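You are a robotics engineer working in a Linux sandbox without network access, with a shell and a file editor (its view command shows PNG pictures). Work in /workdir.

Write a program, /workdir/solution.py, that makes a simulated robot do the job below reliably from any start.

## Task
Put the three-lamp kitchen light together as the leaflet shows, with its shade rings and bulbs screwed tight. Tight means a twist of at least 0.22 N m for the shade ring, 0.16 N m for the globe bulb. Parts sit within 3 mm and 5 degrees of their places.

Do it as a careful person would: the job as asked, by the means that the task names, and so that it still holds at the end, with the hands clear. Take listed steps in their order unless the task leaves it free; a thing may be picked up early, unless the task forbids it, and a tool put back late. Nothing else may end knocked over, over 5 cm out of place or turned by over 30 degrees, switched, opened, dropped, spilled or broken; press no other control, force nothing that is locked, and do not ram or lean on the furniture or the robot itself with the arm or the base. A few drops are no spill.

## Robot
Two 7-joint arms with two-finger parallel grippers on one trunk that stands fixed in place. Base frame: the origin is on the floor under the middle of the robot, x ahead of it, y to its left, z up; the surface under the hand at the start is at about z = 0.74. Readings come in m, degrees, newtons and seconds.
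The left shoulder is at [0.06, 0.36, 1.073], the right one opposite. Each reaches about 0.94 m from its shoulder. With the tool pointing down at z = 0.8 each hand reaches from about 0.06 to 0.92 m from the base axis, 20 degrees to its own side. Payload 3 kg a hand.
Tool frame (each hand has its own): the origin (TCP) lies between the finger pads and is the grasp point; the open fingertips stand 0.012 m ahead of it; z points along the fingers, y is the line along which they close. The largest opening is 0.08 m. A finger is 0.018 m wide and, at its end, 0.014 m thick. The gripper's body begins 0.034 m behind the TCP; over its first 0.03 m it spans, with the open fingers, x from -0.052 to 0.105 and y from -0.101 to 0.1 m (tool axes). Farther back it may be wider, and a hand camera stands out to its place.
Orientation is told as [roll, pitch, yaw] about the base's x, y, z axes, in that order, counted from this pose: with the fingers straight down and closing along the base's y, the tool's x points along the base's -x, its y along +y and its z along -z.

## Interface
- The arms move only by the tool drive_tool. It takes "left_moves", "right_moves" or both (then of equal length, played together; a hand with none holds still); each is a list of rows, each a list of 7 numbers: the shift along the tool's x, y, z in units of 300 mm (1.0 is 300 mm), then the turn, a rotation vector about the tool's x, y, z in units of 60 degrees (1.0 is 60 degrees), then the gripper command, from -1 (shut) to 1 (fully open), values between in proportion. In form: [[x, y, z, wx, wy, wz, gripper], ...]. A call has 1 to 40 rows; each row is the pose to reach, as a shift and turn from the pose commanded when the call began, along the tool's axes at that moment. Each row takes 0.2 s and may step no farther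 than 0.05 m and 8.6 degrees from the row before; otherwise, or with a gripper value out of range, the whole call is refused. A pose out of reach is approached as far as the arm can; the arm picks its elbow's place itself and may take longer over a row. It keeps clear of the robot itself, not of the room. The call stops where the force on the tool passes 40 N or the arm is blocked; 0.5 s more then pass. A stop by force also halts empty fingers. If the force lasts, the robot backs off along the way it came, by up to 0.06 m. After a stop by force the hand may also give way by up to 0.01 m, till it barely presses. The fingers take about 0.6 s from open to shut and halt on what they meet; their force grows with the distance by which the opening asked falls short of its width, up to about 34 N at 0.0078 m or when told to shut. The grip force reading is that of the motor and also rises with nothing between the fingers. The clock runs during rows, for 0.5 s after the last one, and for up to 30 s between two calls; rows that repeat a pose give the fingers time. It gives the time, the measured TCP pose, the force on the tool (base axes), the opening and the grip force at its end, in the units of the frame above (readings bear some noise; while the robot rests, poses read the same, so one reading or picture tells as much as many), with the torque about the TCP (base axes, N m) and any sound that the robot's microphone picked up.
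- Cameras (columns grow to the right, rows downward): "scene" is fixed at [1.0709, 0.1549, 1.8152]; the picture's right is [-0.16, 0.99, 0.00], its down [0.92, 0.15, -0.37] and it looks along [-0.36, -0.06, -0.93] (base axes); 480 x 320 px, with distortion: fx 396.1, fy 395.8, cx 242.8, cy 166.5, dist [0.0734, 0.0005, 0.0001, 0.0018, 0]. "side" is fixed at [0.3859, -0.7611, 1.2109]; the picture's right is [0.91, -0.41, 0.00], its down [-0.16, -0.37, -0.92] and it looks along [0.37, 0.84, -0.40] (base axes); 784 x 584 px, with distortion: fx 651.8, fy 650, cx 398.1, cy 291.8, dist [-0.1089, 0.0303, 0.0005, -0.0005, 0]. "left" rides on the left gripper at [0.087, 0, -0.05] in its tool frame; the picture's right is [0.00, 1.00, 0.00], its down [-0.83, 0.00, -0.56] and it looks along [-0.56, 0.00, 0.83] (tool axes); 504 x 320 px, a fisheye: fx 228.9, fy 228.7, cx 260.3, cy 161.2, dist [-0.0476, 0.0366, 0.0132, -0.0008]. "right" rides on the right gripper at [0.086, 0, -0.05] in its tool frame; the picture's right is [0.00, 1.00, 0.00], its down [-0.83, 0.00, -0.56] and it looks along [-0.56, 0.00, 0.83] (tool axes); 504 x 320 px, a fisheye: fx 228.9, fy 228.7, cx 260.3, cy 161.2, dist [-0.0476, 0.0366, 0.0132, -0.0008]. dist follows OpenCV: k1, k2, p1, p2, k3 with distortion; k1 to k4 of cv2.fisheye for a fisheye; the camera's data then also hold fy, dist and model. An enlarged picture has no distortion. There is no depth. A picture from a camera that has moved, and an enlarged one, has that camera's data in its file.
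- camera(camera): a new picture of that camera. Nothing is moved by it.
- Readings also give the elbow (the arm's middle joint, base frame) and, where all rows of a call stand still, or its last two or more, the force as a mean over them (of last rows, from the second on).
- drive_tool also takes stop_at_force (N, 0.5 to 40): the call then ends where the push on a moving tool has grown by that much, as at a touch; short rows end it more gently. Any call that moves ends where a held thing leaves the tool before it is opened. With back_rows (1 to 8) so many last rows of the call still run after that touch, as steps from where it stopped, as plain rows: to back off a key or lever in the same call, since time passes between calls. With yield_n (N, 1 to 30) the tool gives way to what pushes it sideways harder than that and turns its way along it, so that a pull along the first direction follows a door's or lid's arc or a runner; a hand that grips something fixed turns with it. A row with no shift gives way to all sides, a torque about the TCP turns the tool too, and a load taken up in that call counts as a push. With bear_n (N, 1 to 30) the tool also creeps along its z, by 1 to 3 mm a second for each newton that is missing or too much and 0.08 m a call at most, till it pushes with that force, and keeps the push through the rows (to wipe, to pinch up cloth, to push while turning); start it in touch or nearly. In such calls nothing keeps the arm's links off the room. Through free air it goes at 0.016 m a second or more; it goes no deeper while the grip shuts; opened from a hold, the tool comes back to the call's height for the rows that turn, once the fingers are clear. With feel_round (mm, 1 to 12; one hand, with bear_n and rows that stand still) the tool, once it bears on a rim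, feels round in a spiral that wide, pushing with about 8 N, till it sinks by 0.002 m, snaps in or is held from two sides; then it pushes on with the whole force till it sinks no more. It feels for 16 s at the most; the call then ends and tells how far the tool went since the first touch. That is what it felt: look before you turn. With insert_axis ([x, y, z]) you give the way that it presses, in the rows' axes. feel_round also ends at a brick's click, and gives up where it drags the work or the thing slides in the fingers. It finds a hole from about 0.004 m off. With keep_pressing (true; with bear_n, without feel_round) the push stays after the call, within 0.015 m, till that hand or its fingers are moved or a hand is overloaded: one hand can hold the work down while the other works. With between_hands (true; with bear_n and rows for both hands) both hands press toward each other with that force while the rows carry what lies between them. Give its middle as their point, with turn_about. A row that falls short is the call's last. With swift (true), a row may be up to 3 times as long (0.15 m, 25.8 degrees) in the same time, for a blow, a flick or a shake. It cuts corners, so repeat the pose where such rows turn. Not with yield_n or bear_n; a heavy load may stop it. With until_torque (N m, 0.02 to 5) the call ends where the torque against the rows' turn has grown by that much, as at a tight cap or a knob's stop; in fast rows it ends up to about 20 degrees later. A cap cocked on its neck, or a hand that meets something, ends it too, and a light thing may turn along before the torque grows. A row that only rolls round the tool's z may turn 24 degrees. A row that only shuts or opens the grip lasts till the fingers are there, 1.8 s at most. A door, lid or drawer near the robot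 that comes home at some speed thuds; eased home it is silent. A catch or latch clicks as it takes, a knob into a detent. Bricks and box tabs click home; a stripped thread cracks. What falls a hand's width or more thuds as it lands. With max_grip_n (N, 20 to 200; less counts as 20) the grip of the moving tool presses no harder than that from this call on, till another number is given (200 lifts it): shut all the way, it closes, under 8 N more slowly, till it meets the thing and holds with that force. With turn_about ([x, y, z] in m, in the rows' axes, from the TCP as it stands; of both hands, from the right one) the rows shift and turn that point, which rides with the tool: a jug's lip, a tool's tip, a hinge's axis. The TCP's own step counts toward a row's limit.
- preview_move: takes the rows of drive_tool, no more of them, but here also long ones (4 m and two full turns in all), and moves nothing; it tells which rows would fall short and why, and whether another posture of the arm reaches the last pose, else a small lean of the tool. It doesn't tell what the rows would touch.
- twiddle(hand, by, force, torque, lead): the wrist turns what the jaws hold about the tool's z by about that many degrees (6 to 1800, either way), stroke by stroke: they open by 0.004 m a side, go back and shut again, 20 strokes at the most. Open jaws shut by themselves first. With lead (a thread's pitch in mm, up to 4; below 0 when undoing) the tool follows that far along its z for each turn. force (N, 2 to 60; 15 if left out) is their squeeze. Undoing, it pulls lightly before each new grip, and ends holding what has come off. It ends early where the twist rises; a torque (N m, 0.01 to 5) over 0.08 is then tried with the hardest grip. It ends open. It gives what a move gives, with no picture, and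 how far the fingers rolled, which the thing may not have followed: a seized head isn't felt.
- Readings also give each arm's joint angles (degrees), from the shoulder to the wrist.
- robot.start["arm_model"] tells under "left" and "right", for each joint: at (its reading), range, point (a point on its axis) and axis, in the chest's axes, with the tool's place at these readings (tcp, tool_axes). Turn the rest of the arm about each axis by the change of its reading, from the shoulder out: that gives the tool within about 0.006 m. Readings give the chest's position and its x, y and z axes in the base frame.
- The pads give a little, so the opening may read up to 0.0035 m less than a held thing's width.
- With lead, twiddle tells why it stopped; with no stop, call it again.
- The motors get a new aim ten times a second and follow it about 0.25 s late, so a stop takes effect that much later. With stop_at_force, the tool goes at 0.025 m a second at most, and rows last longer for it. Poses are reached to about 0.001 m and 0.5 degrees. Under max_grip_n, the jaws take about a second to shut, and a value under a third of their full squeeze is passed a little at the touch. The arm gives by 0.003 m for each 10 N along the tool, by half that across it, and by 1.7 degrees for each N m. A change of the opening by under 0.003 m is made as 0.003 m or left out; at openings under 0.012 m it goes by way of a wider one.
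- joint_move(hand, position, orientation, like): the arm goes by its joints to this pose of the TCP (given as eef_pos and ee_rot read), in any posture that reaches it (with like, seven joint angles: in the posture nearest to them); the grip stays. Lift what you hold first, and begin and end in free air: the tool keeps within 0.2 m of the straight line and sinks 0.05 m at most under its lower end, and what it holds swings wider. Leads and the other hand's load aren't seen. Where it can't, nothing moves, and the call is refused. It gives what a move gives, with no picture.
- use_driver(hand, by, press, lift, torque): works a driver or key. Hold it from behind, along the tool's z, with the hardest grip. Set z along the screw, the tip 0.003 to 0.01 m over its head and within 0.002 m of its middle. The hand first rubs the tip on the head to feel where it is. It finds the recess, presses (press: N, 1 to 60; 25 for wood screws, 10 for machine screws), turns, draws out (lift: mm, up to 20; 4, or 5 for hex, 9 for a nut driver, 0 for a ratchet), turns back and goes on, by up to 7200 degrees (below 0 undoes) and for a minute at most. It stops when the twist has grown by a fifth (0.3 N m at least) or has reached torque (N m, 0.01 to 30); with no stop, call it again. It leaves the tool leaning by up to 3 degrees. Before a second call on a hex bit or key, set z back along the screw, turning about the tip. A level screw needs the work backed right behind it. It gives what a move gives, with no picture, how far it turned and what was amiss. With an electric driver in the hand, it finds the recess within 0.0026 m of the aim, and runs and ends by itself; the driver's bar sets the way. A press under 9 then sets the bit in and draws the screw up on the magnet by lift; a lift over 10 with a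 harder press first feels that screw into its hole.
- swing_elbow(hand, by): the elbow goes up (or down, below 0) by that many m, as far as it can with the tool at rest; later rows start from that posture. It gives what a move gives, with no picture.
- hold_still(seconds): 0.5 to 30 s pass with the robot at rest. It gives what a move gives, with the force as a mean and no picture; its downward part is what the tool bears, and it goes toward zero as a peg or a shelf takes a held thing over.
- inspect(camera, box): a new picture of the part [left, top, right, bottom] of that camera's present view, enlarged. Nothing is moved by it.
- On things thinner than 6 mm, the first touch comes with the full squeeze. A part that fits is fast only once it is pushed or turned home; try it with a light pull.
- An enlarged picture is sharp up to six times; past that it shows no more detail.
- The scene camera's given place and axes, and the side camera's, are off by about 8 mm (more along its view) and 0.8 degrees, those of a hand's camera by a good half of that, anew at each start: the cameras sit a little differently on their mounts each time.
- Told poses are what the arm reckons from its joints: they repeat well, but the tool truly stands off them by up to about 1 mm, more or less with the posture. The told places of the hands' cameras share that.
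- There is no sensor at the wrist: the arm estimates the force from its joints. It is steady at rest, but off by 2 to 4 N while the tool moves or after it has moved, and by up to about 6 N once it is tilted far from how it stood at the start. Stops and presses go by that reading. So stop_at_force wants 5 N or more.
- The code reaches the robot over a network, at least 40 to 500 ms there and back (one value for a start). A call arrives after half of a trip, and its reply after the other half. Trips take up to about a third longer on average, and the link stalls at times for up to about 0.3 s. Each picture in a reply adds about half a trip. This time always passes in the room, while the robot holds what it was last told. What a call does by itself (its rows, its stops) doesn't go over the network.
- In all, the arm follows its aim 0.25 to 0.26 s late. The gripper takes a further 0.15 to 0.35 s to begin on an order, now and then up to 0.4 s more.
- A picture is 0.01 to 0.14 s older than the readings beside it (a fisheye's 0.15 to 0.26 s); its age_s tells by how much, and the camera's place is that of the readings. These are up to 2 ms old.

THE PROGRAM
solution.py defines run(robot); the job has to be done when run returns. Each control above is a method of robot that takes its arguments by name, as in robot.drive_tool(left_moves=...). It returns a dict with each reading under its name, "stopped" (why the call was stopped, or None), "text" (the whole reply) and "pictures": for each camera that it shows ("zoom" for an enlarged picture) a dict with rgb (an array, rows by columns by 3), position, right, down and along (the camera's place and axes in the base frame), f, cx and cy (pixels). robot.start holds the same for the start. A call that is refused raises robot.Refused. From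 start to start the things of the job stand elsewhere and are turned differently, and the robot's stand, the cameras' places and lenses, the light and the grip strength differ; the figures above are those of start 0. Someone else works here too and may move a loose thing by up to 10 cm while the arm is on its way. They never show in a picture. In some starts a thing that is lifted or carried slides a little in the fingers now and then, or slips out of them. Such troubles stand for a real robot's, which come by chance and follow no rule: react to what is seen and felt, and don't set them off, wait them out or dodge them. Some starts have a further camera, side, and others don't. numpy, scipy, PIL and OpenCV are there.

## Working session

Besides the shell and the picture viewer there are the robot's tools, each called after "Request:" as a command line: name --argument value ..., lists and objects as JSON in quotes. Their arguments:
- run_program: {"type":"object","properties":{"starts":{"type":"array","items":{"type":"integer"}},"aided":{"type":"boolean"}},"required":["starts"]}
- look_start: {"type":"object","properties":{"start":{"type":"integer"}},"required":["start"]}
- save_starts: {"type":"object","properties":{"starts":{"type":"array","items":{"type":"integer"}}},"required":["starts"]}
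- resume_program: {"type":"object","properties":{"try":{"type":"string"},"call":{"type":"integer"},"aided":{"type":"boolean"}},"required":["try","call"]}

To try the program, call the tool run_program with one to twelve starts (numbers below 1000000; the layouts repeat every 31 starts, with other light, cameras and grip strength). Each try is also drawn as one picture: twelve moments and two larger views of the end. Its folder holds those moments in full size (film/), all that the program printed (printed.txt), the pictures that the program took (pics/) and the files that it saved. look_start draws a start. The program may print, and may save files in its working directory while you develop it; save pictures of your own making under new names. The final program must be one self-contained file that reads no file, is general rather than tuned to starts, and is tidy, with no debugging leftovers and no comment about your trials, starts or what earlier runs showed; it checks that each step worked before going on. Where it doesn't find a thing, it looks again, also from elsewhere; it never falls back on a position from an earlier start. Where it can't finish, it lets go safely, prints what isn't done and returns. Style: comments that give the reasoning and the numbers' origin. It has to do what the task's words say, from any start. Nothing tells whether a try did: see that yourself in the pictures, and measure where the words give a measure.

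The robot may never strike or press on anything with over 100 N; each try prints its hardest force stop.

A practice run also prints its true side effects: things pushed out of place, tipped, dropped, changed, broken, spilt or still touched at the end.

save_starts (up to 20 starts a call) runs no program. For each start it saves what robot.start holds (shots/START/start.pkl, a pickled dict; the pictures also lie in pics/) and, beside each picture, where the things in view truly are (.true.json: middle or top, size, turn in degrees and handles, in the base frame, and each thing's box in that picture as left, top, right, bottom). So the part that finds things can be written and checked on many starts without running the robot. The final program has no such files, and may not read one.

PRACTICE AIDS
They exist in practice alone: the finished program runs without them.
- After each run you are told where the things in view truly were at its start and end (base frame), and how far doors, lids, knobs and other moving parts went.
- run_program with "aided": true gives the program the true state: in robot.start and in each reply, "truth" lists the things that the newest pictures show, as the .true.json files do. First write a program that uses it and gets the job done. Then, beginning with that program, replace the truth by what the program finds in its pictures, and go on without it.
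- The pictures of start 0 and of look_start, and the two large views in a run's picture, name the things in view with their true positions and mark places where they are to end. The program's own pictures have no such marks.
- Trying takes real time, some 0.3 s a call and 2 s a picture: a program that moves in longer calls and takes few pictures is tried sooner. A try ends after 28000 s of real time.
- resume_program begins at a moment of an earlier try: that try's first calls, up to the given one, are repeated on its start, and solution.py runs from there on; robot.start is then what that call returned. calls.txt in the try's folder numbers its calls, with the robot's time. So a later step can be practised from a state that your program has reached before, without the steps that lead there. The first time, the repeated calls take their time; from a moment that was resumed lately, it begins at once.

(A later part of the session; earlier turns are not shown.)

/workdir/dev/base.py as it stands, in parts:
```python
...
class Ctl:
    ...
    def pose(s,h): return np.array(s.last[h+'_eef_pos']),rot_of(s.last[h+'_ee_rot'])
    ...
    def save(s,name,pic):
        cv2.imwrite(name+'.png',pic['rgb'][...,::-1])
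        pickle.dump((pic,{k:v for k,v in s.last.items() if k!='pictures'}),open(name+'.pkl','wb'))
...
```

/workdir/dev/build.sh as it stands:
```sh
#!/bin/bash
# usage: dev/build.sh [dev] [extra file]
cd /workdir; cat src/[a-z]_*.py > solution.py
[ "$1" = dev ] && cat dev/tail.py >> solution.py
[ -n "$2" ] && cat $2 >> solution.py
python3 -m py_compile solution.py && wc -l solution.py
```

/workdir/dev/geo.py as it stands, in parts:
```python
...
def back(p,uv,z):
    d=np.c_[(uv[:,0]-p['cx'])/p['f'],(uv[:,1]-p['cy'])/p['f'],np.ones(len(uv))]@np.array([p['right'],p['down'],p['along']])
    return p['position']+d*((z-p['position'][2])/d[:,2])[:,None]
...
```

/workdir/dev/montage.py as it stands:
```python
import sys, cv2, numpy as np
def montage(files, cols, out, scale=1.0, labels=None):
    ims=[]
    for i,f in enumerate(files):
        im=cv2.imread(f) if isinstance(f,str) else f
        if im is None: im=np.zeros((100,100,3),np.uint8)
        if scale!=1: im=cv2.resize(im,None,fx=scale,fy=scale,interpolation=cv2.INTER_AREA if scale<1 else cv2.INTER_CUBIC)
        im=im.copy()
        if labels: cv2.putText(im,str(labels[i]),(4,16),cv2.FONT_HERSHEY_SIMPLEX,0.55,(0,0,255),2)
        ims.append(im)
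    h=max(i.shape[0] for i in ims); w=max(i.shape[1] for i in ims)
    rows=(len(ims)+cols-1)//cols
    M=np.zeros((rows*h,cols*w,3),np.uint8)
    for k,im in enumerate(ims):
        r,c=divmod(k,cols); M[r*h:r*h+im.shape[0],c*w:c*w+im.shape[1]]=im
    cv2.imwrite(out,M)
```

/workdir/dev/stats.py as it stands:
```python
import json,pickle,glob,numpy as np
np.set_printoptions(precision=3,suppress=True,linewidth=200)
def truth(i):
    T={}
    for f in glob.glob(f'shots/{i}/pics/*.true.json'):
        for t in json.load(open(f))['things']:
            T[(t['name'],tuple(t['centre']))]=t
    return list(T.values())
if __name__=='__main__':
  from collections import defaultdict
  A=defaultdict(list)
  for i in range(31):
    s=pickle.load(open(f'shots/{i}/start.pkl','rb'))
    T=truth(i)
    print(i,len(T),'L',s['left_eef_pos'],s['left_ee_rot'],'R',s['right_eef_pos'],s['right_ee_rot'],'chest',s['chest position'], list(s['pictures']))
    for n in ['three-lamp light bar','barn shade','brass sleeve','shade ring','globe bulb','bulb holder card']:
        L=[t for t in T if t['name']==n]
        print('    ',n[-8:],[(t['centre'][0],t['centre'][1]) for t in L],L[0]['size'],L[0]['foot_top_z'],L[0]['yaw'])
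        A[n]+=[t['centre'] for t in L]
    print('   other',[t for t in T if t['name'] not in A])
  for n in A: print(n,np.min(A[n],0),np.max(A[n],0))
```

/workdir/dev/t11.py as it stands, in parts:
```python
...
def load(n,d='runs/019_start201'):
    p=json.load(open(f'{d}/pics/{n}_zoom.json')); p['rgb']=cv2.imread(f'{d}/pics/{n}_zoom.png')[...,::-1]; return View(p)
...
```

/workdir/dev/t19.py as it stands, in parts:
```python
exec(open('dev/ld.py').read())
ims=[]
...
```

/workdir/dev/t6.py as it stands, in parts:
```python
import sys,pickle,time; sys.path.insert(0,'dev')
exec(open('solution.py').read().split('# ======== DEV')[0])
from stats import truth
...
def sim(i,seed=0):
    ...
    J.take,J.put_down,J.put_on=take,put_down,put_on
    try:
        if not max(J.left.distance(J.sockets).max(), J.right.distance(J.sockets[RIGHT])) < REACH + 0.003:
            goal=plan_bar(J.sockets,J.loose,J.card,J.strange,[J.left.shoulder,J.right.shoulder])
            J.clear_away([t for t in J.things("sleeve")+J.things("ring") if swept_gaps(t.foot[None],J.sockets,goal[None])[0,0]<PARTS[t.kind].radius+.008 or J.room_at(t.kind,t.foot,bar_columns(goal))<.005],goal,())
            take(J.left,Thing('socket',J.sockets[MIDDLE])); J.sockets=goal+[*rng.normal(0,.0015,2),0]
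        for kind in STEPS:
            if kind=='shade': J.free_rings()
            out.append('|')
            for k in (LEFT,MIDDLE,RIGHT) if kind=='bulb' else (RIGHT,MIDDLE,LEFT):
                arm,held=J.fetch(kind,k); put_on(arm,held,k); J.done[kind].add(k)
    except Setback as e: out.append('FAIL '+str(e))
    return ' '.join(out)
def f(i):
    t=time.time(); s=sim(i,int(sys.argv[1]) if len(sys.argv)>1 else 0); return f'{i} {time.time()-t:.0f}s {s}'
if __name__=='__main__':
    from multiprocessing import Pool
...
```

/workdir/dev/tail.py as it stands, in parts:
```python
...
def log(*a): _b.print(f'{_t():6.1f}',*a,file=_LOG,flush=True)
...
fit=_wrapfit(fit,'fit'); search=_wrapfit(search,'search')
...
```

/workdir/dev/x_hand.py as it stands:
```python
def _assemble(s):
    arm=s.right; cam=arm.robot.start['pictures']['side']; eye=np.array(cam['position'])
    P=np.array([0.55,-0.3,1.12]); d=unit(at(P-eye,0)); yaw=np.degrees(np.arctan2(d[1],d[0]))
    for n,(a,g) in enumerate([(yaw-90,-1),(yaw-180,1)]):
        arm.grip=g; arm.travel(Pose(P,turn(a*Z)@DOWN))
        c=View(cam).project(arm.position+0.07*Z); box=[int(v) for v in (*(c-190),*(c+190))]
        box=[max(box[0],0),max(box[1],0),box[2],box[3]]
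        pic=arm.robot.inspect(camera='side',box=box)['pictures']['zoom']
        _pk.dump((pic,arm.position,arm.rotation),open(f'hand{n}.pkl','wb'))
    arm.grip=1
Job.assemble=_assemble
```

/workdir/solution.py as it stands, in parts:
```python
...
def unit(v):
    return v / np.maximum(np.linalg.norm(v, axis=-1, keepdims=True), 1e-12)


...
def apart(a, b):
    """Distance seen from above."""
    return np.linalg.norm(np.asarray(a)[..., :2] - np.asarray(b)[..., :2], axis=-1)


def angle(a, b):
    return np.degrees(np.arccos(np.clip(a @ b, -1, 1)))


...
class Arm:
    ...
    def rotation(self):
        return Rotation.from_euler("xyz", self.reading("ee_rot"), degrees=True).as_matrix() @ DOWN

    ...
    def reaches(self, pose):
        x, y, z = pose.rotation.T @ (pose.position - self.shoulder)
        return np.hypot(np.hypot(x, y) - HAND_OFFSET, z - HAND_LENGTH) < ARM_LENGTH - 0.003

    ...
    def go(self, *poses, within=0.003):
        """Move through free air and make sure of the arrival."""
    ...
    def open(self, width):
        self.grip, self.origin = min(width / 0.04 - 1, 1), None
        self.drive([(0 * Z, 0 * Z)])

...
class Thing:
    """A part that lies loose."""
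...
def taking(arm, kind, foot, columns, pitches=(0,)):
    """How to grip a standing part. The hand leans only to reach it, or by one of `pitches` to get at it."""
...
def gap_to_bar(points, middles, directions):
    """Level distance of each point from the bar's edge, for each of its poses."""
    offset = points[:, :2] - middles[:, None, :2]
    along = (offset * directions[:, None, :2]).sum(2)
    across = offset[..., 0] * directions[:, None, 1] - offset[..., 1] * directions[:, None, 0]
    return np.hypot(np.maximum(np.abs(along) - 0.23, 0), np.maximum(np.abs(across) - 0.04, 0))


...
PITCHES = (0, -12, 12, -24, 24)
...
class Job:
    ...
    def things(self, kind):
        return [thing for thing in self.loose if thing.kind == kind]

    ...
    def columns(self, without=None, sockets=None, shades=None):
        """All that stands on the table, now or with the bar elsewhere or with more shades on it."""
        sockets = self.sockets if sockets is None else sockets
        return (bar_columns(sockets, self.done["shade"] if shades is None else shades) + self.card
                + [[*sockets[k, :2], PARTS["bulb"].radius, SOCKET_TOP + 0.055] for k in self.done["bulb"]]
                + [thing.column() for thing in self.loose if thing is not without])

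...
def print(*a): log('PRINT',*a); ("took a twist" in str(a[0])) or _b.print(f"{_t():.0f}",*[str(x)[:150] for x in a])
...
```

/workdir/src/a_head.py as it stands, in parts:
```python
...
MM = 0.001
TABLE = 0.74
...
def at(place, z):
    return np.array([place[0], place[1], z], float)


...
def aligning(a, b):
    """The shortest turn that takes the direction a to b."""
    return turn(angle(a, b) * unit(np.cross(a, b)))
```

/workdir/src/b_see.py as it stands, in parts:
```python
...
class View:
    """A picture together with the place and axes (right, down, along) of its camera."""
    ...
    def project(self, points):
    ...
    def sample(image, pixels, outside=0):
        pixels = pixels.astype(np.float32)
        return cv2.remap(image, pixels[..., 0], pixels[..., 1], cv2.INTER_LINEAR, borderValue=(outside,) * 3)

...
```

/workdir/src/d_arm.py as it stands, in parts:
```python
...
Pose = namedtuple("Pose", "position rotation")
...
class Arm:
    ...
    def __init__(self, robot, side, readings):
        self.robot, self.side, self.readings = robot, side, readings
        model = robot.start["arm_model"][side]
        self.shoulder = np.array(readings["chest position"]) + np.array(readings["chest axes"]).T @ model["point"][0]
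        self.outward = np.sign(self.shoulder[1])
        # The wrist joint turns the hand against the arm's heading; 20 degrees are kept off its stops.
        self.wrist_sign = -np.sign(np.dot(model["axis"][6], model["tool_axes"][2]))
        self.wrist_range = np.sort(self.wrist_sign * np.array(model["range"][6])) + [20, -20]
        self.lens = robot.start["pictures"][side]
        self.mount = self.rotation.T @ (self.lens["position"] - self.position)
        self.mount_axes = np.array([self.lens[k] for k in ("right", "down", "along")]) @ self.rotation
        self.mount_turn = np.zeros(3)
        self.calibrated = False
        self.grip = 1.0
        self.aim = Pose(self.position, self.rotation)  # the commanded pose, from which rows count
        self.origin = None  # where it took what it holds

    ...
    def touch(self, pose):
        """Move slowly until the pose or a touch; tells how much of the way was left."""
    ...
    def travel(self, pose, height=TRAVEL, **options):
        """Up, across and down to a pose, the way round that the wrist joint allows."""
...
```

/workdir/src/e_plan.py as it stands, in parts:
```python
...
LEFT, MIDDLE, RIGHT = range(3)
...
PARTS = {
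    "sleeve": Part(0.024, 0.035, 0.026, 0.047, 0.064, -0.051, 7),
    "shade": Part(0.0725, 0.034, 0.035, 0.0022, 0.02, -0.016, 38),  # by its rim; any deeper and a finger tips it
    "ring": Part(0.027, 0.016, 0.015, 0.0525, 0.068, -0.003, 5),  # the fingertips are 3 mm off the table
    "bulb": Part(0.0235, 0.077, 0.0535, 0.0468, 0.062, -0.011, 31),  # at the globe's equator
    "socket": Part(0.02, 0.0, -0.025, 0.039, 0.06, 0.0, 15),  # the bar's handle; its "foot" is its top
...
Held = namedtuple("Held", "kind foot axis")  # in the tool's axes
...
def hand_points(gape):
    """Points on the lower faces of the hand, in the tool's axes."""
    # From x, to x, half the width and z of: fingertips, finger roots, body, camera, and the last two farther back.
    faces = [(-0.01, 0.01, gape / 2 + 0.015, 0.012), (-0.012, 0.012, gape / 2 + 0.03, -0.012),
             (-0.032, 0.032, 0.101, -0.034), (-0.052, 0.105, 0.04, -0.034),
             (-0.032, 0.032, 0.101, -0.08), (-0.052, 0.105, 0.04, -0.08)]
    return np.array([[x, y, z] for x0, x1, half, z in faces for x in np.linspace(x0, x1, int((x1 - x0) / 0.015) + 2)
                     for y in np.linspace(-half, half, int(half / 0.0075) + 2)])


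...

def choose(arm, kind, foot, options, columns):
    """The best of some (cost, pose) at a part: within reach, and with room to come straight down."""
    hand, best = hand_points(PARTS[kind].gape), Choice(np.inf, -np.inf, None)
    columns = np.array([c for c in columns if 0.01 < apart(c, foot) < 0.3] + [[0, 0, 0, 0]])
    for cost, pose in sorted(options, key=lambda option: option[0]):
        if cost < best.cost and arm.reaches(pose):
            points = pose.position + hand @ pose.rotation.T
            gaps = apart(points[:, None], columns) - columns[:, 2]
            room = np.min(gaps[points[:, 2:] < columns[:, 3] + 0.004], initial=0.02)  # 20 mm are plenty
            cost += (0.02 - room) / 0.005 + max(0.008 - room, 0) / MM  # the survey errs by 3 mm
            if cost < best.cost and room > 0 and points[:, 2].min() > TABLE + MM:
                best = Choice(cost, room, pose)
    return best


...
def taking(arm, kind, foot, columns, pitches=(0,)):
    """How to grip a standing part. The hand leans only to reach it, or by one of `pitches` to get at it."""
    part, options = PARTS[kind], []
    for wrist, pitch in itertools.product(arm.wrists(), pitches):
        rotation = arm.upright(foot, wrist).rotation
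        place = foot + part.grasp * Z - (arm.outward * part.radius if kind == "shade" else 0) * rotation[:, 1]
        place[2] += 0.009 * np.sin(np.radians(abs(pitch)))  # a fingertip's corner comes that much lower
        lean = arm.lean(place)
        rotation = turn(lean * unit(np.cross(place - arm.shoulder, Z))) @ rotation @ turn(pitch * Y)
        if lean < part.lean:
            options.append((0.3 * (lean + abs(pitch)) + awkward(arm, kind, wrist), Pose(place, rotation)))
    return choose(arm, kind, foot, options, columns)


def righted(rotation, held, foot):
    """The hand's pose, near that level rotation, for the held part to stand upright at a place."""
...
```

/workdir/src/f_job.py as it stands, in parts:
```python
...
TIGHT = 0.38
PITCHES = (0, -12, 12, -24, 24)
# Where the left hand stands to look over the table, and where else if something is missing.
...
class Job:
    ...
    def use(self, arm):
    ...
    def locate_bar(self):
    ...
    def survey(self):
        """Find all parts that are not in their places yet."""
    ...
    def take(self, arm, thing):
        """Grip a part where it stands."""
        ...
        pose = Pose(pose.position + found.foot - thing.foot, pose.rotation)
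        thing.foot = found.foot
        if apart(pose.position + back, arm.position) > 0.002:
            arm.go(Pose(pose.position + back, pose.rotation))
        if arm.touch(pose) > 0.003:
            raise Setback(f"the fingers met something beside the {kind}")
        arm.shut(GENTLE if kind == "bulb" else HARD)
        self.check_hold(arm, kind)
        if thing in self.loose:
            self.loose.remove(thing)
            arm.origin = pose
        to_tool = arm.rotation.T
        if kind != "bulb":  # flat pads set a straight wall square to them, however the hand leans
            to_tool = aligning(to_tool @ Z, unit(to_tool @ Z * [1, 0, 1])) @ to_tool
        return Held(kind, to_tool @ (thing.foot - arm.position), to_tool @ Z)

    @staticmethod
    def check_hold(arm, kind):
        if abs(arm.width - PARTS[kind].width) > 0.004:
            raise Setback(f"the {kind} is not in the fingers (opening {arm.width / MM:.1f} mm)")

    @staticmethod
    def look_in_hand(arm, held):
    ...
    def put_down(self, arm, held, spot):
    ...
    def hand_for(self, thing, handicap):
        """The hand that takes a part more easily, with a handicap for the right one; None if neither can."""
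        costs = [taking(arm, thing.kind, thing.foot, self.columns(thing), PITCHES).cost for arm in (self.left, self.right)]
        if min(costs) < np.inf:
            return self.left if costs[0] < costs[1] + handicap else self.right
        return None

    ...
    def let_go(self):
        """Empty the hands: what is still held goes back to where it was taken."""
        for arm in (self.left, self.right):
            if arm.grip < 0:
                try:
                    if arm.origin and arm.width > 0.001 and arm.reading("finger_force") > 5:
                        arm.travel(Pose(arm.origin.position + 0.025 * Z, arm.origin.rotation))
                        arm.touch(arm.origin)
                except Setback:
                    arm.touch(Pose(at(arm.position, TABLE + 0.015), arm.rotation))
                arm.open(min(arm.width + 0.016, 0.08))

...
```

View /workdir/tmp/hand.png

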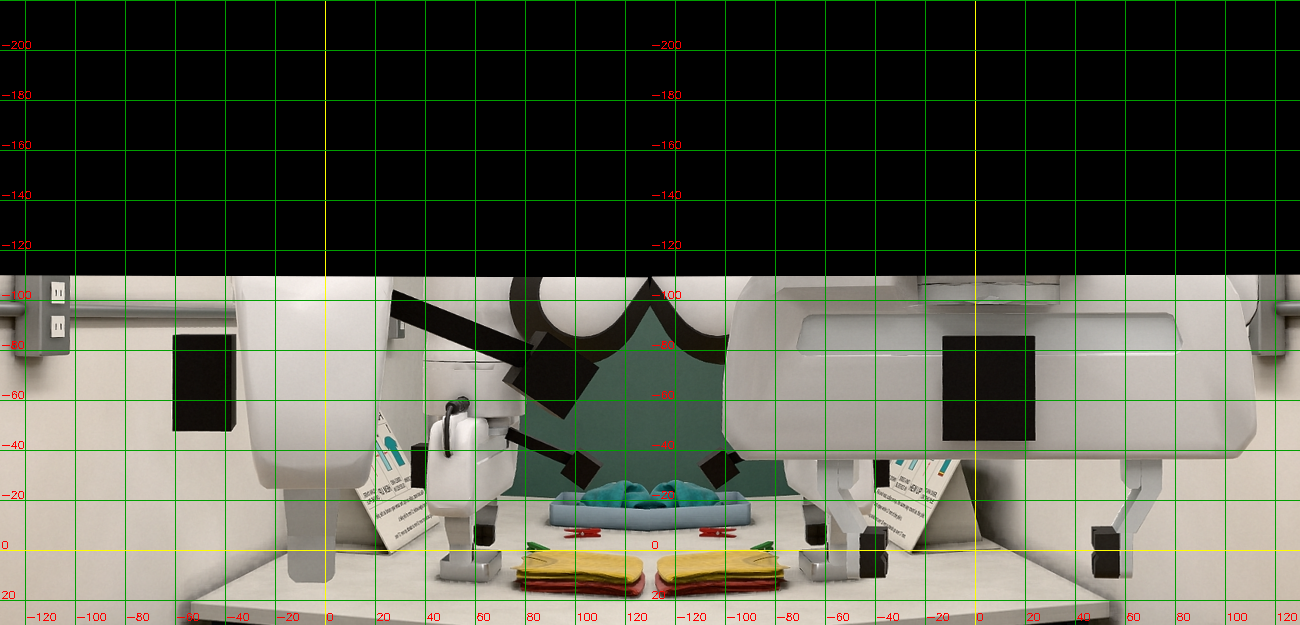

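```bash
cd /workdir && grep -A4 "> survey" runs/024_start239/log.txt | grep -v " c[0-9]" | head -3; awk '$1+0>303 && $1+0<306' runs/024_start239/log.txt | grep "  ring\|  bulb" | cut -c1-100;  awk '$1+0>500 && $1+0<508' runs/024_start239/log.txt | grep "  ring" | cut -c1-100
cat > dev/t20.py <<'E'
import sys,copy
src=open('dev/t6.py').read().split("def f(i)")[0].replace("exec(open('solution.py')","exec(open(SOL)").replace("            out.append('|')\n","            if kind=='ring': return J\n")
SOL=sys.argv[1]; exec(src)
def f(i):
    J=sim(i); rng=np.random.default_rng(i); res=[]
    if isinstance(J,str): return [(i,J)]
    rings=J.things('ring'); bulbs=J.things('bulb')
    while len(res)<20:
        keep=[rings[k] for k in rng.permutation(3)[:rng.integers(1,4)]]; a=rng.uniform(0,2*np.pi)
        r=Thing('ring',keep[0].foot+rng.uniform(.05,.1)*np.array([np.cos(a),np.sin(a),0]))
        J.loose=bulbs+keep[1:]; C=np.array([c for c in J.columns() if c[2]<.07 and c[3]<.83 and c[2]!=.043 and c[2]!=.017]).reshape(-1,4)
        if r.foot[0]<.575 or (apart(C,r.foot)-C[:,2]).min()<.03 or gap_to_bar(r.foot[None],J.sockets[1:2],unit(J.sockets[:1]-J.sockets[2:]))[0,0]<.029: continue
        J.loose.append(r)
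        cs=[taking(arm,'ring',r.foot,J.columns(r),PITCHES) for arm in (J.left,J.right)]; c=min(cs,key=lambda c:c.cost)
        J.loose=bulbs+[r]; c2=min([taking(arm,'ring',r.foot,J.columns(r),PITCHES) for arm in (J.left,J.right)],key=lambda c:c.cost)
        res.append((i,apart(J.sockets,r.foot).min(),c.room if c.pose else -1,c2.room if c2.pose else -1,angle(-c.pose.rotation[:,2],Z) if c.pose else -1,*r.foot[:2],gap_to_bar(r.foot[None],J.sockets[1:2],unit(J.sockets[:1]-J.sockets[2:]))[0,0]-.027))
    return res
if __name__=='__main__':
    from multiprocessing import Pool
    R=np.array([x for l in Pool(6).map(f,range(31)) for x in l]); np.save('tmp/mc.npy',R)
    print('n',len(R),'no pose',(R[:,2]<0).mean().round(3),'alone',(R[:,3]<0).mean().round(3),'room<3mm',(R[:,3]<.003).mean().round(3),'pitch',np.unique(R[:,4].round(),return_counts=True))
    for lo in np.arange(.06,.14,.01):
        k=(R[:,1]>=lo)&(R[:,1]<lo+.01); print(round(lo,2),k.sum(),(R[k,3]<0).sum())
E
cat old/src_024/[a-z]_*.py > tmp/sol24.py; time OMP_NUM_THREADS=1 python3 dev/t20.py tmp/sol24.py
```

```text
  34.6 > survey
  45.4    shade [670 490 740] [0.00 0.00 1.00]
  45.4    shade [934 440 740] [0.00 0.00 1.00]
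 305.6    ring [606 120 740] [0.00 0.00 1.00]
 305.6    ring [592 208 740] [0.00 0.00 1.00]
 305.6    ring [658 -66 740] [0.00 0.00 1.00]
 305.6    bulb [600 -176 744] [0.00 0.00 1.00]
 305.6    bulb [596 -242 744] [0.00 0.00 1.00]
 305.6    bulb [594 -306 744] [0.00 0.00 1.00]
 506.8    ring [658 -66 740] [0.00 0.00 1.00]
n 620 no pose 0.324 alone 0.321 room<3mm 0.356 pitch (array([-1.,  0., 12., 24.]), array([201, 295,  54,  70]))
0.06 0 0
0.07 17 17
0.08 39 39
0.09 56 56
0.1 65 53
0.11 63 28
0.12 48 1
0.13 44 2
0.14 38 2
real	1m30.124s
user	2m44.231s
sys	0m1.045s
```

```bash
cd /workdir && python3 - <<'E'
def sub(p,a,b):
    s=open(p).read(); assert s.count(a)==1,(p,a,s.count(a)); open(p,'w').write(s.replace(a,b))
sub('src/e_plan.py','''    # From x, to x, half the width and z of: fingertips, finger roots, body, camera, and the last two farther back.
    faces = [(-0.01, 0.01, gape / 2 + 0.015, 0.012), (-0.012, 0.012, gape / 2 + 0.03, -0.012),
             (-0.032, 0.032, 0.101, -0.034), (-0.052, 0.105, 0.04, -0.034),
             (-0.032, 0.032, 0.101, -0.08), (-0.052, 0.105, 0.04, -0.08)]
''','''    # From x, to x, half the width, and z; measured in pictures of the hand.
    faces = [(-0.01, 0.01, gape / 2 + 0.015, 0.012), (-0.011, 0.011, gape / 2 + 0.026, -0.014),  # fingers
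             (-0.024, 0.024, 0.101, -0.034), (-0.03, 0.03, 0.101, -0.08),  # body
             (-0.054, -0.03, 0.02, -0.045), (-0.054, -0.03, 0.02, -0.085),  # the box on its back
             (0.09, 0.104, 0.02, -0.051), (0.05, 0.117, 0.02, -0.07)]  # camera
''')
sub('src/e_plan.py','''def choose(arm, kind, foot, options, columns):
    """The best of some (cost, pose) at a part: within reach, and with room to come straight down."""
''','''def choose(arm, kind, foot, options, columns, lengthwise=False):
    """The best of some (cost, pose) at a part: within reach, and with room to come and go.

    The way is straight up, or lengthwise along the fingers, which also leads under a shade's rim.
    """
''')
sub('src/e_plan.py','''    for cost, pose in sorted(options, key=lambda option: option[0]):
        if cost < best.cost and arm.reaches(pose):
            points = pose.position + hand @ pose.rotation.T
            gaps = apart(points[:, None], columns) - columns[:, 2]
            room = np.min(gaps[points[:, 2:] < columns[:, 3] + 0.004], initial=0.02)  # 20 mm are plenty
''','''    radii, tops = columns[:, 2:].T
    bottoms = np.where(radii == PARTS["shade"].radius, tops - 0.022, 0)  # farther down a shade narrows fast
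    for cost, pose in sorted(options, key=lambda option: option[0]):
        if cost < best.cost and arm.reaches(pose):
            points = pose.position + hand @ pose.rotation.T
            way = pose.rotation[:, 2] / pose.rotation[2, 2] if lengthwise else Z
            gaps = np.min([apart(points[:, None] + np.maximum(z - points[:, 2:], 0)[..., None] * way, columns)
                           for z in (bottoms, tops)], axis=0) - radii
            room = np.min(gaps[points[:, 2:] < tops + 0.004], initial=0.02)  # 20 mm are plenty
''')
sub('src/e_plan.py','''    return choose(arm, kind, foot, options, columns)


def righted''','''    return choose(arm, kind, foot, options, columns, lengthwise=kind == "ring")


def righted''')
sub('src/f_job.py','PITCHES = (0, -12, 12, -24, 24)','PITCHES = (0, -12, 12, -24, 24, -33, 33)')
E
dev/build.sh; time OMP_NUM_THREADS=1 python3 dev/t20.py solution.py; python3 - <<'E'
import numpy as np
np.set_printoptions(precision=3,suppress=True,linewidth=200)
R=np.load('/workdir/tmp/mc.npy'); print(R[R[:,3]<0][:40,[0,1,5,6,7]])
E
```

```text
1173 solution.py
n 620 no pose 0.085 alone 0.084 room<3mm 0.121 pitch (array([-1.,  0., 12., 24., 26., 33., 34.]), array([ 53, 301,  81,  80,   1, 102,   2]))
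0.06 0 0
0.07 20 20
0.08 48 25
0.09 57 3
0.1 64 3
0.11 62 1
0.12 50 0
0.13 34 0
0.14 38 0
[[ 0.     0.08   0.669 -0.013  0.01 ]
 [ 1.     0.084  0.676  0.021  0.015]
 [ 2.     0.082  0.685  0.04   0.011]
 [ 3.     0.086  0.691  0.058  0.005]
 [ 3.     0.08   0.677  0.027  0.012]
 [ 3.     0.08   0.671 -0.017  0.007]
 [ 4.     0.075  0.722  0.142  0.002]
 [ 5.     0.073  0.676 -0.005  0.005]
 [ 5.     0.089  0.691  0.055  0.005]
 [ 5.     0.084  0.666 -0.028  0.009]
 [ 6.     0.076  0.663 -0.024  0.006]
 [ 6.     0.077  0.666 -0.002  0.01 ]
 [ 6.     0.083  0.659 -0.007  0.016]
 [10.     0.1    0.689 -0.107  0.002]
 [10.     0.109  0.682 -0.113  0.01 ]
 [10.     0.071  0.682  0.007  0.003]
 [12.     0.082  0.716  0.163  0.015]
 [12.     0.089  0.685  0.045  0.01 ]
 [13.     0.083  0.672  0.018  0.012]
 [13.     0.097  0.708 -0.11   0.002]
 [14.     0.079  0.669 -0.001  0.012]
 [14.     0.082  0.672  0.014  0.013]
 [15.     0.082  0.691  0.044  0.006]
 [16.     0.073  0.721  0.154  0.006]
 [16.     0.09   0.663 -0.058  0.004]
 [16.     0.085  0.71   0.108  0.004]
 [16.     0.081  0.681  0.025  0.009]
 [16.     0.084  0.712  0.109  0.002]
 [17.     0.082  0.695  0.122  0.01 ]
 [18.     0.071  0.692  0.179  0.004]
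 [18.     0.081  0.677  0.033  0.012]
 [20.     0.076  0.682  0.013  0.009]
 [21.     0.078  0.724  0.171  0.002]
 [21.     0.082  0.656 -0.019  0.015]
 [21.     0.078  0.705  0.132  0.01 ]
 [23.     0.079  0.675  0.007  0.012]
 [23.     0.072  0.726  0.158  0.005]
 [23.     0.072  0.682  0.008  0.005]
 [23.     0.079  0.719  0.16   0.012]
 [25.     0.082  0.714  0.151  0.015]]
real	2m29.449s
user	4m30.845s
sys	0m0.888s
```

```bash
cd /workdir && cat > dev/x_prof.py <<'E'
def _assemble(s):
    s.locate_bar(); s.survey(); arm=s.use(s.right)
    th=min(s.things('shade'),key=lambda t:t.foot[1]); held=s.take(arm,th)
    cam=arm.robot.start['pictures']['side']; eye=np.array(cam['position'])
    P=np.array([0.62,-0.3,1.10]); arm.travel(Pose(P,arm.rotation))
    foot=arm.position+arm.rotation@held.foot
    c=View(cam).project(foot); box=[int(v) for v in (*(c-120),*(c+120))]; box=[max(box[0],0),max(box[1],0),box[2],box[3]]
    pic=arm.robot.inspect(camera='side',box=box)['pictures']['zoom']
    _pk.dump((pic,foot),open('prof.pkl','wb'))
Job.assemble=_assemble
E
dev/build.sh dev dev/x_prof.py; ls shots/2/pics shots/3/pics | head -30
```

```text
1253 solution.py
shots/2/pics:
000_left.json
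000_left.png
000_left.true.json
000_right.json
000_right.png
000_right.true.json
000_scene.json
000_scene.png
000_scene.true.json
000_side.json
000_side.png
000_side.true.json

shots/3/pics:
000_left.json
000_left.png
000_left.true.json
000_right.json
000_right.png
000_right.true.json
000_scene.json
000_scene.png
000_scene.true.json
000_side.json
000_side.png
000_side.true.json
```

Request:
run_program --starts '[206]' --aided true

```text
start 206: the program ran to its end; ended at 93 s after 57 calls; force stops 0; side effects: none; picture: runs/026_start206/film.png
truly, at the start (base frame, m): three-lamp light bar middle [0.784, 0.129, 0.793], turned -93.0 degrees; brass sleeve middle [0.629, 0.335, 0.757], turned -90.0 degrees; barn shade middle [0.662, 0.478, 0.757], turned -79.0 degrees; brass sleeve middle [0.655, 0.245, 0.757], turned -108.0 degrees; barn shade middle [0.874, 0.475, 0.757], turned -112.0 degrees; brass sleeve middle [0.631, 0.167, 0.757], turned -79.0 degrees; barn shade middle [0.844, -0.275, 0.757], turned -59.0 degrees; shade ring middle [0.608, 0.086, 0.748], turned -95.0 degrees; globe bulb middle [0.645, -0.161, 0.783], turned -106.0 degrees; shade ring middle [0.622, 0.002, 0.748], turned -97.0 degrees; globe bulb middle [0.627, -0.224, 0.783], turned -106.0 degrees; shade ring middle [0.64, -0.075, 0.748], turned -90.0 degrees; globe bulb middle [0.609, -0.286, 0.783], turned -106.0 degrees; bulb holder card middle [0.627, -0.224, 0.752], turned -106.0 degrees
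truly, at the end (base frame, m): three-lamp light bar middle [0.784, 0.129, 0.793], turned -93.0 degrees; brass sleeve middle [0.629, 0.335, 0.757], turned -90.0 degrees; barn shade middle [0.662, 0.478, 0.757], turned -79.0 degrees; brass sleeve middle [0.655, 0.245, 0.757], turned -108.0 degrees; barn shade middle [0.874, 0.475, 0.757], turned -112.0 degrees; brass sleeve middle [0.631, 0.167, 0.757], turned -79.0 degrees; barn shade middle [0.841, -0.274, 0.757], turned -58.0 degrees; shade ring middle [0.608, 0.086, 0.748], turned -95.0 degrees; globe bulb middle [0.645, -0.161, 0.783], turned -106.0 degrees; shade ring middle [0.622, 0.002, 0.748], turned -97.0 degrees; globe bulb middle [0.627, -0.224, 0.783], turned -106.0 degrees; shade ring middle [0.64, -0.075, 0.748], turned -90.0 degrees; globe bulb middle [0.609, -0.286, 0.783], turned -106.0 degrees; bulb holder card middle [0.627, -0.224, 0.752], turned -106.0 degrees
93 Not done: left sleeve, middle sleeve, right sleeve, left shade, middle shade, right shade, left ring, middle ring, right ring, left bulb, middle bulb,
```

```bash
cd /workdir && cat > dev/t21.py <<'E'
exec(open('dev/ld.py').read())
pic,P=pickle.load(open('runs/026_start206/prof.pkl','rb')); V=View(pic)
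f=fit(V,'shade',P,Z,[.015*X,.015*Y,.015*Z],[3*X,3*Y]); print(f.support,(f.foot-P)*1e3,f.axis)
ax=unit(np.cross(P-V.eye,Z)); u,z=np.meshgrid(np.arange(-90,90,0.2),np.arange(55,-15,-0.2))
im=np.ascontiguousarray(V.sample(pic['rgb'],V.project(f.foot+u[...,None]*MM*ax+z[...,None]*MM*Z))[...,::-1])
for a in range(-80,90,10):
    x=int((a+90)/.2); cv2.line(im,(x,0),(x,349),(0,160,0),1); cv2.putText(im,str(a),(x+1,345),0,.35,(0,0,255),1)
for b in range(-10,55,10):
    y=int((55-b)/.2); cv2.line(im,(0,y),(899,y),(0,160,0),1); cv2.putText(im,str(b),(1,y-2),0,.35,(0,0,255),1)
cv2.imwrite('tmp/prof.png',im)
E
python3 dev/t21.py
```

```text
0.4861111111111111 [1.7 4.3 0.9] [0. 0. 1.]
```

View /workdir/tmp/prof.png

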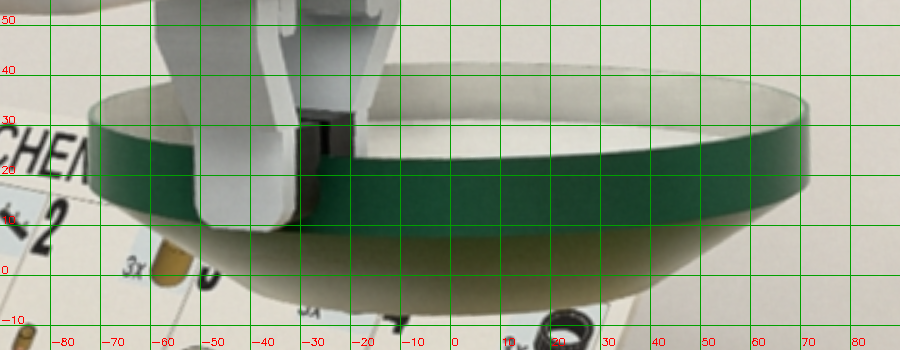

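```bash
cd /workdir && python3 - <<'E'
def sub(p,a,b):
    s=open(p).read(); assert s.count(a)==1,(p,a,s.count(a)); open(p,'w').write(s.replace(a,b))
sub('src/e_plan.py','tops - 0.022, 0)  # farther down a shade narrows fast','tops - 0.016, 0)  # below its rim a shade narrows fast')
sub('src/f_job.py','''        if thing in self.loose:
            self.loose.remove(thing)
            arm.origin = pose
        to_tool = arm.rotation.T
        if kind != "bulb":  # flat pads set a straight wall square to them, however the hand leans
            to_tool = aligning(to_tool @ Z, unit(to_tool @ Z * [1, 0, 1])) @ to_tool
        return Held(kind, to_tool @ (thing.foot - arm.position), to_tool @ Z)
''','''        to_tool = arm.rotation.T
        if kind != "bulb":  # flat pads set a straight wall square to them, however the hand leans
            to_tool = aligning(to_tool @ Z, unit(to_tool @ Z * [1, 0, 1])) @ to_tool
        held = Held(kind, to_tool @ (thing.foot - arm.position), to_tool @ Z)
        if thing in self.loose:
            self.loose.remove(thing)
            arm.origin = [Pose(pose.position + (back if kind == "ring" else 0.025 * Z), pose.rotation), pose]
        if kind == "ring" and apart(back, 0 * Z) > 0.005:  # it may lie under a shade's rim
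            arm.go(arm.origin[0])
        return held
''')
sub('src/f_job.py','''                        arm.travel(Pose(arm.origin.position + 0.025 * Z, arm.origin.rotation))
                        arm.touch(arm.origin)
''','''                        arm.travel(arm.origin[0])
                        arm.touch(arm.origin[1])
''')
sub('src/d_arm.py','self.origin = None  # where it took what it holds','self.origin = None  # the poses before and at the grip of what it holds')
E
cat > dev/x_under.py <<'E'
import random as _r
def _fr(s):
    rng=_r.Random(int(abs(s.sockets[0,0])*1e5))
    u=unit(s.sockets[LEFT]-s.sockets[RIGHT]); n=np.cross(Z,u)
    for th,k in zip(sorted(s.things('ring'),key=lambda t:t.foot[1]),(RIGHT,MIDDLE,LEFT)):
        for _ in range(200):
            d=rng.uniform(0.085,0.1); across=rng.uniform(0.072,d); spot=at(s.sockets[k]+across*n+rng.choice((-1,1))*np.sqrt(d*d-across**2)*u,TABLE)
            C=np.array([c for c in s.columns(th) if c[2] not in(.043,.017,.025)])
            if (apart(C,spot)-C[:,2]).min()>.045 and apart(s.sockets,spot).min()>d-.001: break
        else: continue
        try:
            arm=s.hand_for(th,3); s.put_down(arm,s.take(arm,th),spot); log('PUT',k,round(d,3),round(across,3))
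        except Setback as e: log('PUTFAIL',e); s.let_go(); s.survey()
Job.free_rings=_fr
_inst=Job.install
def _install(s,kind,k):
    if kind=='ring' and not s.done['ring'] and not getattr(s,'again',0): s.again=1; s.survey()
    if kind!='bulb': _inst(s,kind,k)
Job.install=_install
E
dev/build.sh dev dev/x_under.py; for d in runs/01[3-8]* runs/024*; do [ -f $d/log.txt ] && awk -v d=$d '/> take/{k=$5} /> (put_on|put_down)/{ph=$3} /left the tool/&&/STOP/{print d,substr(k,1,5),$0}' $d/log.txt | sed -E 's/ J \[.*STOP stopped//' | cut -c1-130; done
```

```text
1265 solution.py
runs/013_start3 sleev  111.0   c66 l n15  [640.2 333.4 882.5] [-0.1 -0.1 27.3] j7 30.3 F [0.3 -0.9 -1.1] Tz 0.12 w 0.0 0.1 STOP st
runs/013_start3 shade  240.4   c142 l n20  [581.0 456.2 851.2] [-0.2 -0.1 -79.8] j7 -96.9 F [0.8 -0.7 0.2] Tz 0.1 w 0.0 28.4 STOP 
runs/013_start6 bulb[  509.6   c281 r n17  [634.8 -311.3 898.8] [0.2 0.0 40.9] j7 -32.0 F [1.6 -0.2 0.7] Tz 0.1 w 26.7 0.0 STOP st
runs/013_start8 sleev  122.1   c72 l n16  [702.0 268.7 918.3] [0.0 0.2 -8.1] j7 1.4 F [1.1 1.2 -1.8] Tz 0.03 w 34.3 0.0 STOP stopp
runs/013_start8 sleev  145.4   c88 l n16  [701.7 251.3 882.0] [0.3 0.0 -9.5] j7 2.8 F [0.9 0.1 0.8] Tz -0.07 w 0.0 19.9 STOP stopp
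runs/013_start8 shade  300.6   c178 l n20  [584.7 490.7 877.0] [-0.2 -0.1 -76.0] j7 -96.0 F [0.8 -0.1 -0.2] Tz -0.07 w 0.0 17.5 ST
runs/014_start0    36.6   c19 r n14  [673.7 -287.8 898.4] [0.1 0.0 54.9] j7 -45.1 F [-0.4 0.5 0.5] Tz 0.12 w 24.8 0.0 STOP stopped
runs/014_start34   233.5   c139 r n14  [599.7 -318.6 905.8] [0.0 0.0 58.4] j7 -51.2 F [-1.1 0.0 -0.3] Tz 0.0 w 14.1 0.0 STOP stopp
runs/014_start34   247.2   c149 r n14  [610.2 -188.2 924.1] [-0.1 -0.2 53.2] j7 -31.7 F [-0.6 0.5 -0.9] Tz -0.05 w 0.0 7.1 STOP st
runs/014_start34   368.0   c219 l n15  [640.5 334.2 872.7] [-0.1 0.0 -62.5] j7 -62.2 F [-1.5 0.7 -0.4] Tz 0.22 w 0.0 1.1 STOP stop
runs/014_start37   183.0   c102 r n14  [634.9 -312.9 912.4] [0.0 0.3 40.6] j7 -34.4 F [0.4 -3.0 1.1] Tz 0.0 w 22.1 0.0 STOP stoppe
runs/014_start68    30.5   c19 r n14  [656.2 -250.8 928.5] [-0.1 0.2 40.5] j7 -27.2 F [1.9 0.8 -0.9] Tz 0.0 w 22.5 0.0 STOP stoppe
runs/014_start68   365.2   c211 l n15  [605.3 -41.6 790.9] [0.0 0.1 -36.3] j7 8.2 F [-0.9 -0.4 1.0] Tz -0.12 w 21.5 0.0 STOP stopp
runs/014_start68   426.4   c245 l n15  [723.0 138.7 890.8] [0.2 0.1 -18.6] j7 3.3 F [-0.4 -0.7 1.5] Tz -0.06 w 26.0 0.1 STOP stopp
runs/015_start15 sleev   72.3   c43 l n16  [636.7 177.6 899.4] [0.0 -0.2 -53.6] j7 -30.8 F [-2.2 0.1 1.1] Tz 0.01 w 9.3 0.0 STOP s
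runs/015_start16 bulb[  735.6   c369 l n12  [774.9 157.4 940.2] [0.0 0.2 -15.7] j7 -1.9 F [0.7 0.8 0.2] Tz -0.2 w 31.3 0.2 STOP st
runs/015_start21 shade  205.1   c112 r n20  [794.8 -327.8 921.6] [-0.2 0.0 118.8] j7 -107.3 F [-1.9 -0.7 0.6] Tz -0.16 w 0.0 21.8 
runs/015_start9 sleev   75.8   c43 l n16  [676.1 246.8 899.6] [0.0 -0.1 -28.5] j7 -15.0 F [0.1 -0.2 1.6] Tz -0.17 w 36.3 0.0 STOP 
runs/017_start110 sleev   67.3   c44 l n17  [644.1 243.1 890.9] [0.2 0.0 -71.0] j7 -54.6 F [-0.9 1.2 -0.9] Tz -0.09 w 0.0 23.0 STO
runs/017_start16 bulb[  795.6   c406 r n16  [680.9 -293.4 928.8] [-0.2 0.0 5.7] j7 -11.8 F [1.0 -2.7 0.1] Tz -0.01 w 32.2 0.1 STOP
runs/017_start29 bulb[  488.5   c259 l n22  [618.0 -173.6 911.7] [-0.2 0.0 -43.9] j7 -1.7 F [-0.3 0.8 1.1] Tz 0.14 w 32.3 0.0 STOP
runs/017_start95 sleev  102.6   c67 l n17  [592.1 261.4 873.5] [0.1 -0.1 31.9] j7 42.6 F [0.9 -0.9 -0.8] Tz 0.07 w 30.5 0.0 STOP s
runs/017_start95 shade  246.1   c151 r n19  [775.3 -180.8 940.5] [-0.2 -0.1 102.3] j7 -79.9 F [-0.6 -2.0 1.3] Tz 0.02 w 0.0 33.9 S
runs/024_start232 sleev   99.7   c54 l n16  [607.5 275.0 891.1] [-0.4 0.0 -56.6] in row 5 (left hand): the held thing left the too
runs/024_start232 sleev  129.6   c71 l n16  [605.2 268.6 899.5] [0.2 0.2 -56.9] in row 5 (left hand): the held thing left the tool
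runs/024_start232 shade  315.3   c164 l n17  [833.6 473.4 869.3] [0.1 0.0 -81.8] in row 4 (left hand): the held thing left the too
```

Request:
run_program --starts '[206,220,239]' --aided true

```text
start 206: the program ran to its end; ended at 571 s after 306 calls; force stops 0; side effects: none; picture: runs/027_start206/film.png
truly, at the start (base frame, m): three-lamp light bar middle [0.784, 0.129, 0.793], turned -93.0 degrees; brass sleeve middle [0.629, 0.335, 0.757], turned -90.0 degrees; barn shade middle [0.662, 0.478, 0.757], turned -79.0 degrees; brass sleeve middle [0.655, 0.245, 0.757], turned -108.0 degrees; barn shade middle [0.874, 0.475, 0.757], turned -112.0 degrees; brass sleeve middle [0.631, 0.167, 0.757], turned -79.0 degrees; barn shade middle [0.844, -0.275, 0.757], turned -59.0 degrees; shade ring middle [0.608, 0.086, 0.748], turned -95.0 degrees; globe bulb middle [0.645, -0.161, 0.783], turned -106.0 degrees; shade ring middle [0.622, 0.002, 0.748], turned -97.0 degrees; globe bulb middle [0.627, -0.224, 0.783], turned -106.0 degrees; shade ring middle [0.64, -0.075, 0.748], turned -90.0 degrees; globe bulb middle [0.609, -0.286, 0.783], turned -106.0 degrees; bulb holder card middle [0.627, -0.224, 0.752], turned -106.0 degrees
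truly, at the end (base frame, m): three-lamp light bar middle [0.796, 0.155, 0.793], turned -105.0 degrees; brass sleeve middle [0.797, 0.154, 0.811], turned -102.0 degrees; barn shade middle [0.796, 0.155, 0.846], turned -106.0 degrees; brass sleeve middle [0.754, -0.005, 0.811], turned -83.0 degrees; barn shade middle [0.841, 0.314, 0.846], turned -128.0 degrees; brass sleeve middle [0.84, 0.314, 0.811], turned -35.0 degrees; barn shade middle [0.754, -0.005, 0.846], turned -38.0 degrees; shade ring middle [0.796, 0.155, 0.839], turned 82.0 degrees; globe bulb middle [0.645, -0.161, 0.783], turned -106.0 degrees; shade ring middle [0.839, 0.314, 0.839], turned 32.0 degrees; globe bulb middle [0.627, -0.224, 0.783], turned -106.0 degrees; shade ring middle [0.754, -0.004, 0.839], turned -150.0 degrees; globe bulb middle [0.609, -0.286, 0.783], turned -106.0 degrees; bulb holder card middle [0.627, -0.224, 0.752], turned -106.0 degrees
570 Not done: left bulb, middle bulb, right bulb

start 220: the program ran to its end; ended at 684 s after 317 calls; force stops 0; side effects: none; picture: runs/027_start220/film.png
truly, at the start (base frame, m): three-lamp light bar middle [0.788, 0.097, 0.793], turned -79.0 degrees; brass sleeve middle [0.641, 0.334, 0.757], turned -89.0 degrees; barn shade middle [0.653, 0.47, 0.757], turned -82.0 degrees; brass sleeve middle [0.616, 0.256, 0.757], turned -109.0 degrees; barn shade middle [0.841, 0.471, 0.757], turned -75.0 degrees; brass sleeve middle [0.622, 0.176, 0.757], turned -91.0 degrees; barn shade middle [0.778, -0.26, 0.757], turned -57.0 degrees; shade ring middle [0.634, 0.084, 0.748], turned -89.0 degrees; globe bulb middle [0.61, -0.19, 0.783], turned -94.0 degrees; shade ring middle [0.616, -0.001, 0.748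], turned -88.0 degrees; globe bulb middle [0.605, -0.255, 0.783], turned -94.0 degrees; shade ring middle [0.649, -0.1, 0.748], turned -107.0 degrees; globe bulb middle [0.6, -0.32, 0.783], turned -94.0 degrees; bulb holder card middle [0.605, -0.255, 0.752], turned -94.0 degrees
truly, at the end (base frame, m): three-lamp light bar middle [0.784, 0.157, 0.793], turned -100.0 degrees; brass sleeve middle [0.813, 0.319, 0.811], turned -119.0 degrees; barn shade middle [0.784, 0.158, 0.846], turned -113.0 degrees; brass sleeve middle [0.784, 0.156, 0.811], turned -151.0 degrees; barn shade middle [0.813, 0.319, 0.846], turned -82.0 degrees; brass sleeve middle [0.755, -0.006, 0.811], turned -89.0 degrees; barn shade middle [0.754, -0.006, 0.846], turned -74.0 degrees; shade ring middle [0.784, 0.157, 0.839], turned 92.0 degrees; globe bulb middle [0.61, -0.19, 0.783], turned -94.0 degrees; shade ring middle [0.813, 0.319, 0.839], turned 135.0 degrees; globe bulb middle [0.605, -0.255, 0.783], turned -94.0 degrees; shade ring middle [0.755, -0.006, 0.839], turned 93.0 degrees; globe bulb middle [0.6, -0.32, 0.783], turned -94.0 degrees; bulb holder card middle [0.605, -0.255, 0.752], turned -94.0 degrees
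287 Setback: the shade has slid far in the fingers
574 Setback: no ring is to be seen that a hand can take
684 Not done: left bulb, middle bulb, right bulb

start 239: the program ran to its end; ended at 687 s after 313 calls; force stops 0; side effects: none; picture: runs/027_start239/film.png
truly, at the start (base frame, m): three-lamp light bar middle [0.815, 0.1, 0.793], turned -81.0 degrees; brass sleeve middle [0.609, 0.353, 0.757], turned -63.0 degrees; barn shade middle [0.671, 0.491, 0.757], turned -94.0 degrees; brass sleeve middle [0.685, 0.322, 0.757], turned -78.0 degrees; barn shade middle [0.936, 0.443, 0.757], turned -73.0 degrees; brass sleeve middle [0.685, 0.198, 0.757], turned -74.0 degrees; barn shade middle [0.894, -0.235, 0.757], turned -80.0 degrees; shade ring middle [0.606, 0.121, 0.748], turned -85.0 degrees; globe bulb middle [0.6, -0.175, 0.783], turned -92.0 degrees; shade ring middle [0.601, 0.005, 0.748], turned -62.0 degrees; globe bulb middle [0.598, -0.24, 0.783], turned -92.0 degrees; shade ring middle [0.68, -0.034, 0.748], turned -90.0 degrees; globe bulb middle [0.595, -0.305, 0.783], turned -92.0 degrees; bulb holder card middle [0.598, -0.24, 0.752], turned -92.0 degrees
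truly, at the end (base frame, m): three-lamp light bar middle [0.789, 0.135, 0.793], turned -105.0 degrees; brass sleeve middle [0.79, 0.134, 0.811], turned -56.0 degrees; barn shade middle [0.79, 0.134, 0.846], turned -120.0 degrees; brass sleeve middle [0.748, -0.025, 0.811], turned -116.0 degrees; barn shade middle [0.832, 0.294, 0.846], turned -84.0 degrees; brass sleeve middle [0.832, 0.294, 0.811], turned -71.0 degrees; barn shade middle [0.747, -0.024, 0.846], turned -63.0 degrees; shade ring middle [0.832, 0.294, 0.839], turned 99.0 degrees; globe bulb middle [0.6, -0.175, 0.783], turned -92.0 degrees; shade ring middle [0.789, 0.135, 0.839], turned 149.0 degrees; globe bulb middle [0.598, -0.24, 0.783], turned -92.0 degrees; shade ring middle [0.747, -0.025, 0.839], turned 95.0 degrees; globe bulb middle [0.595, -0.305, 0.783], turned -92.0 degrees; bulb holder card middle [0.598, -0.24, 0.752], turned -92.0 degrees
95 Setback: the sleeve is no longer where it was
687 Not done: left bulb, middle bulb, right bulb
```

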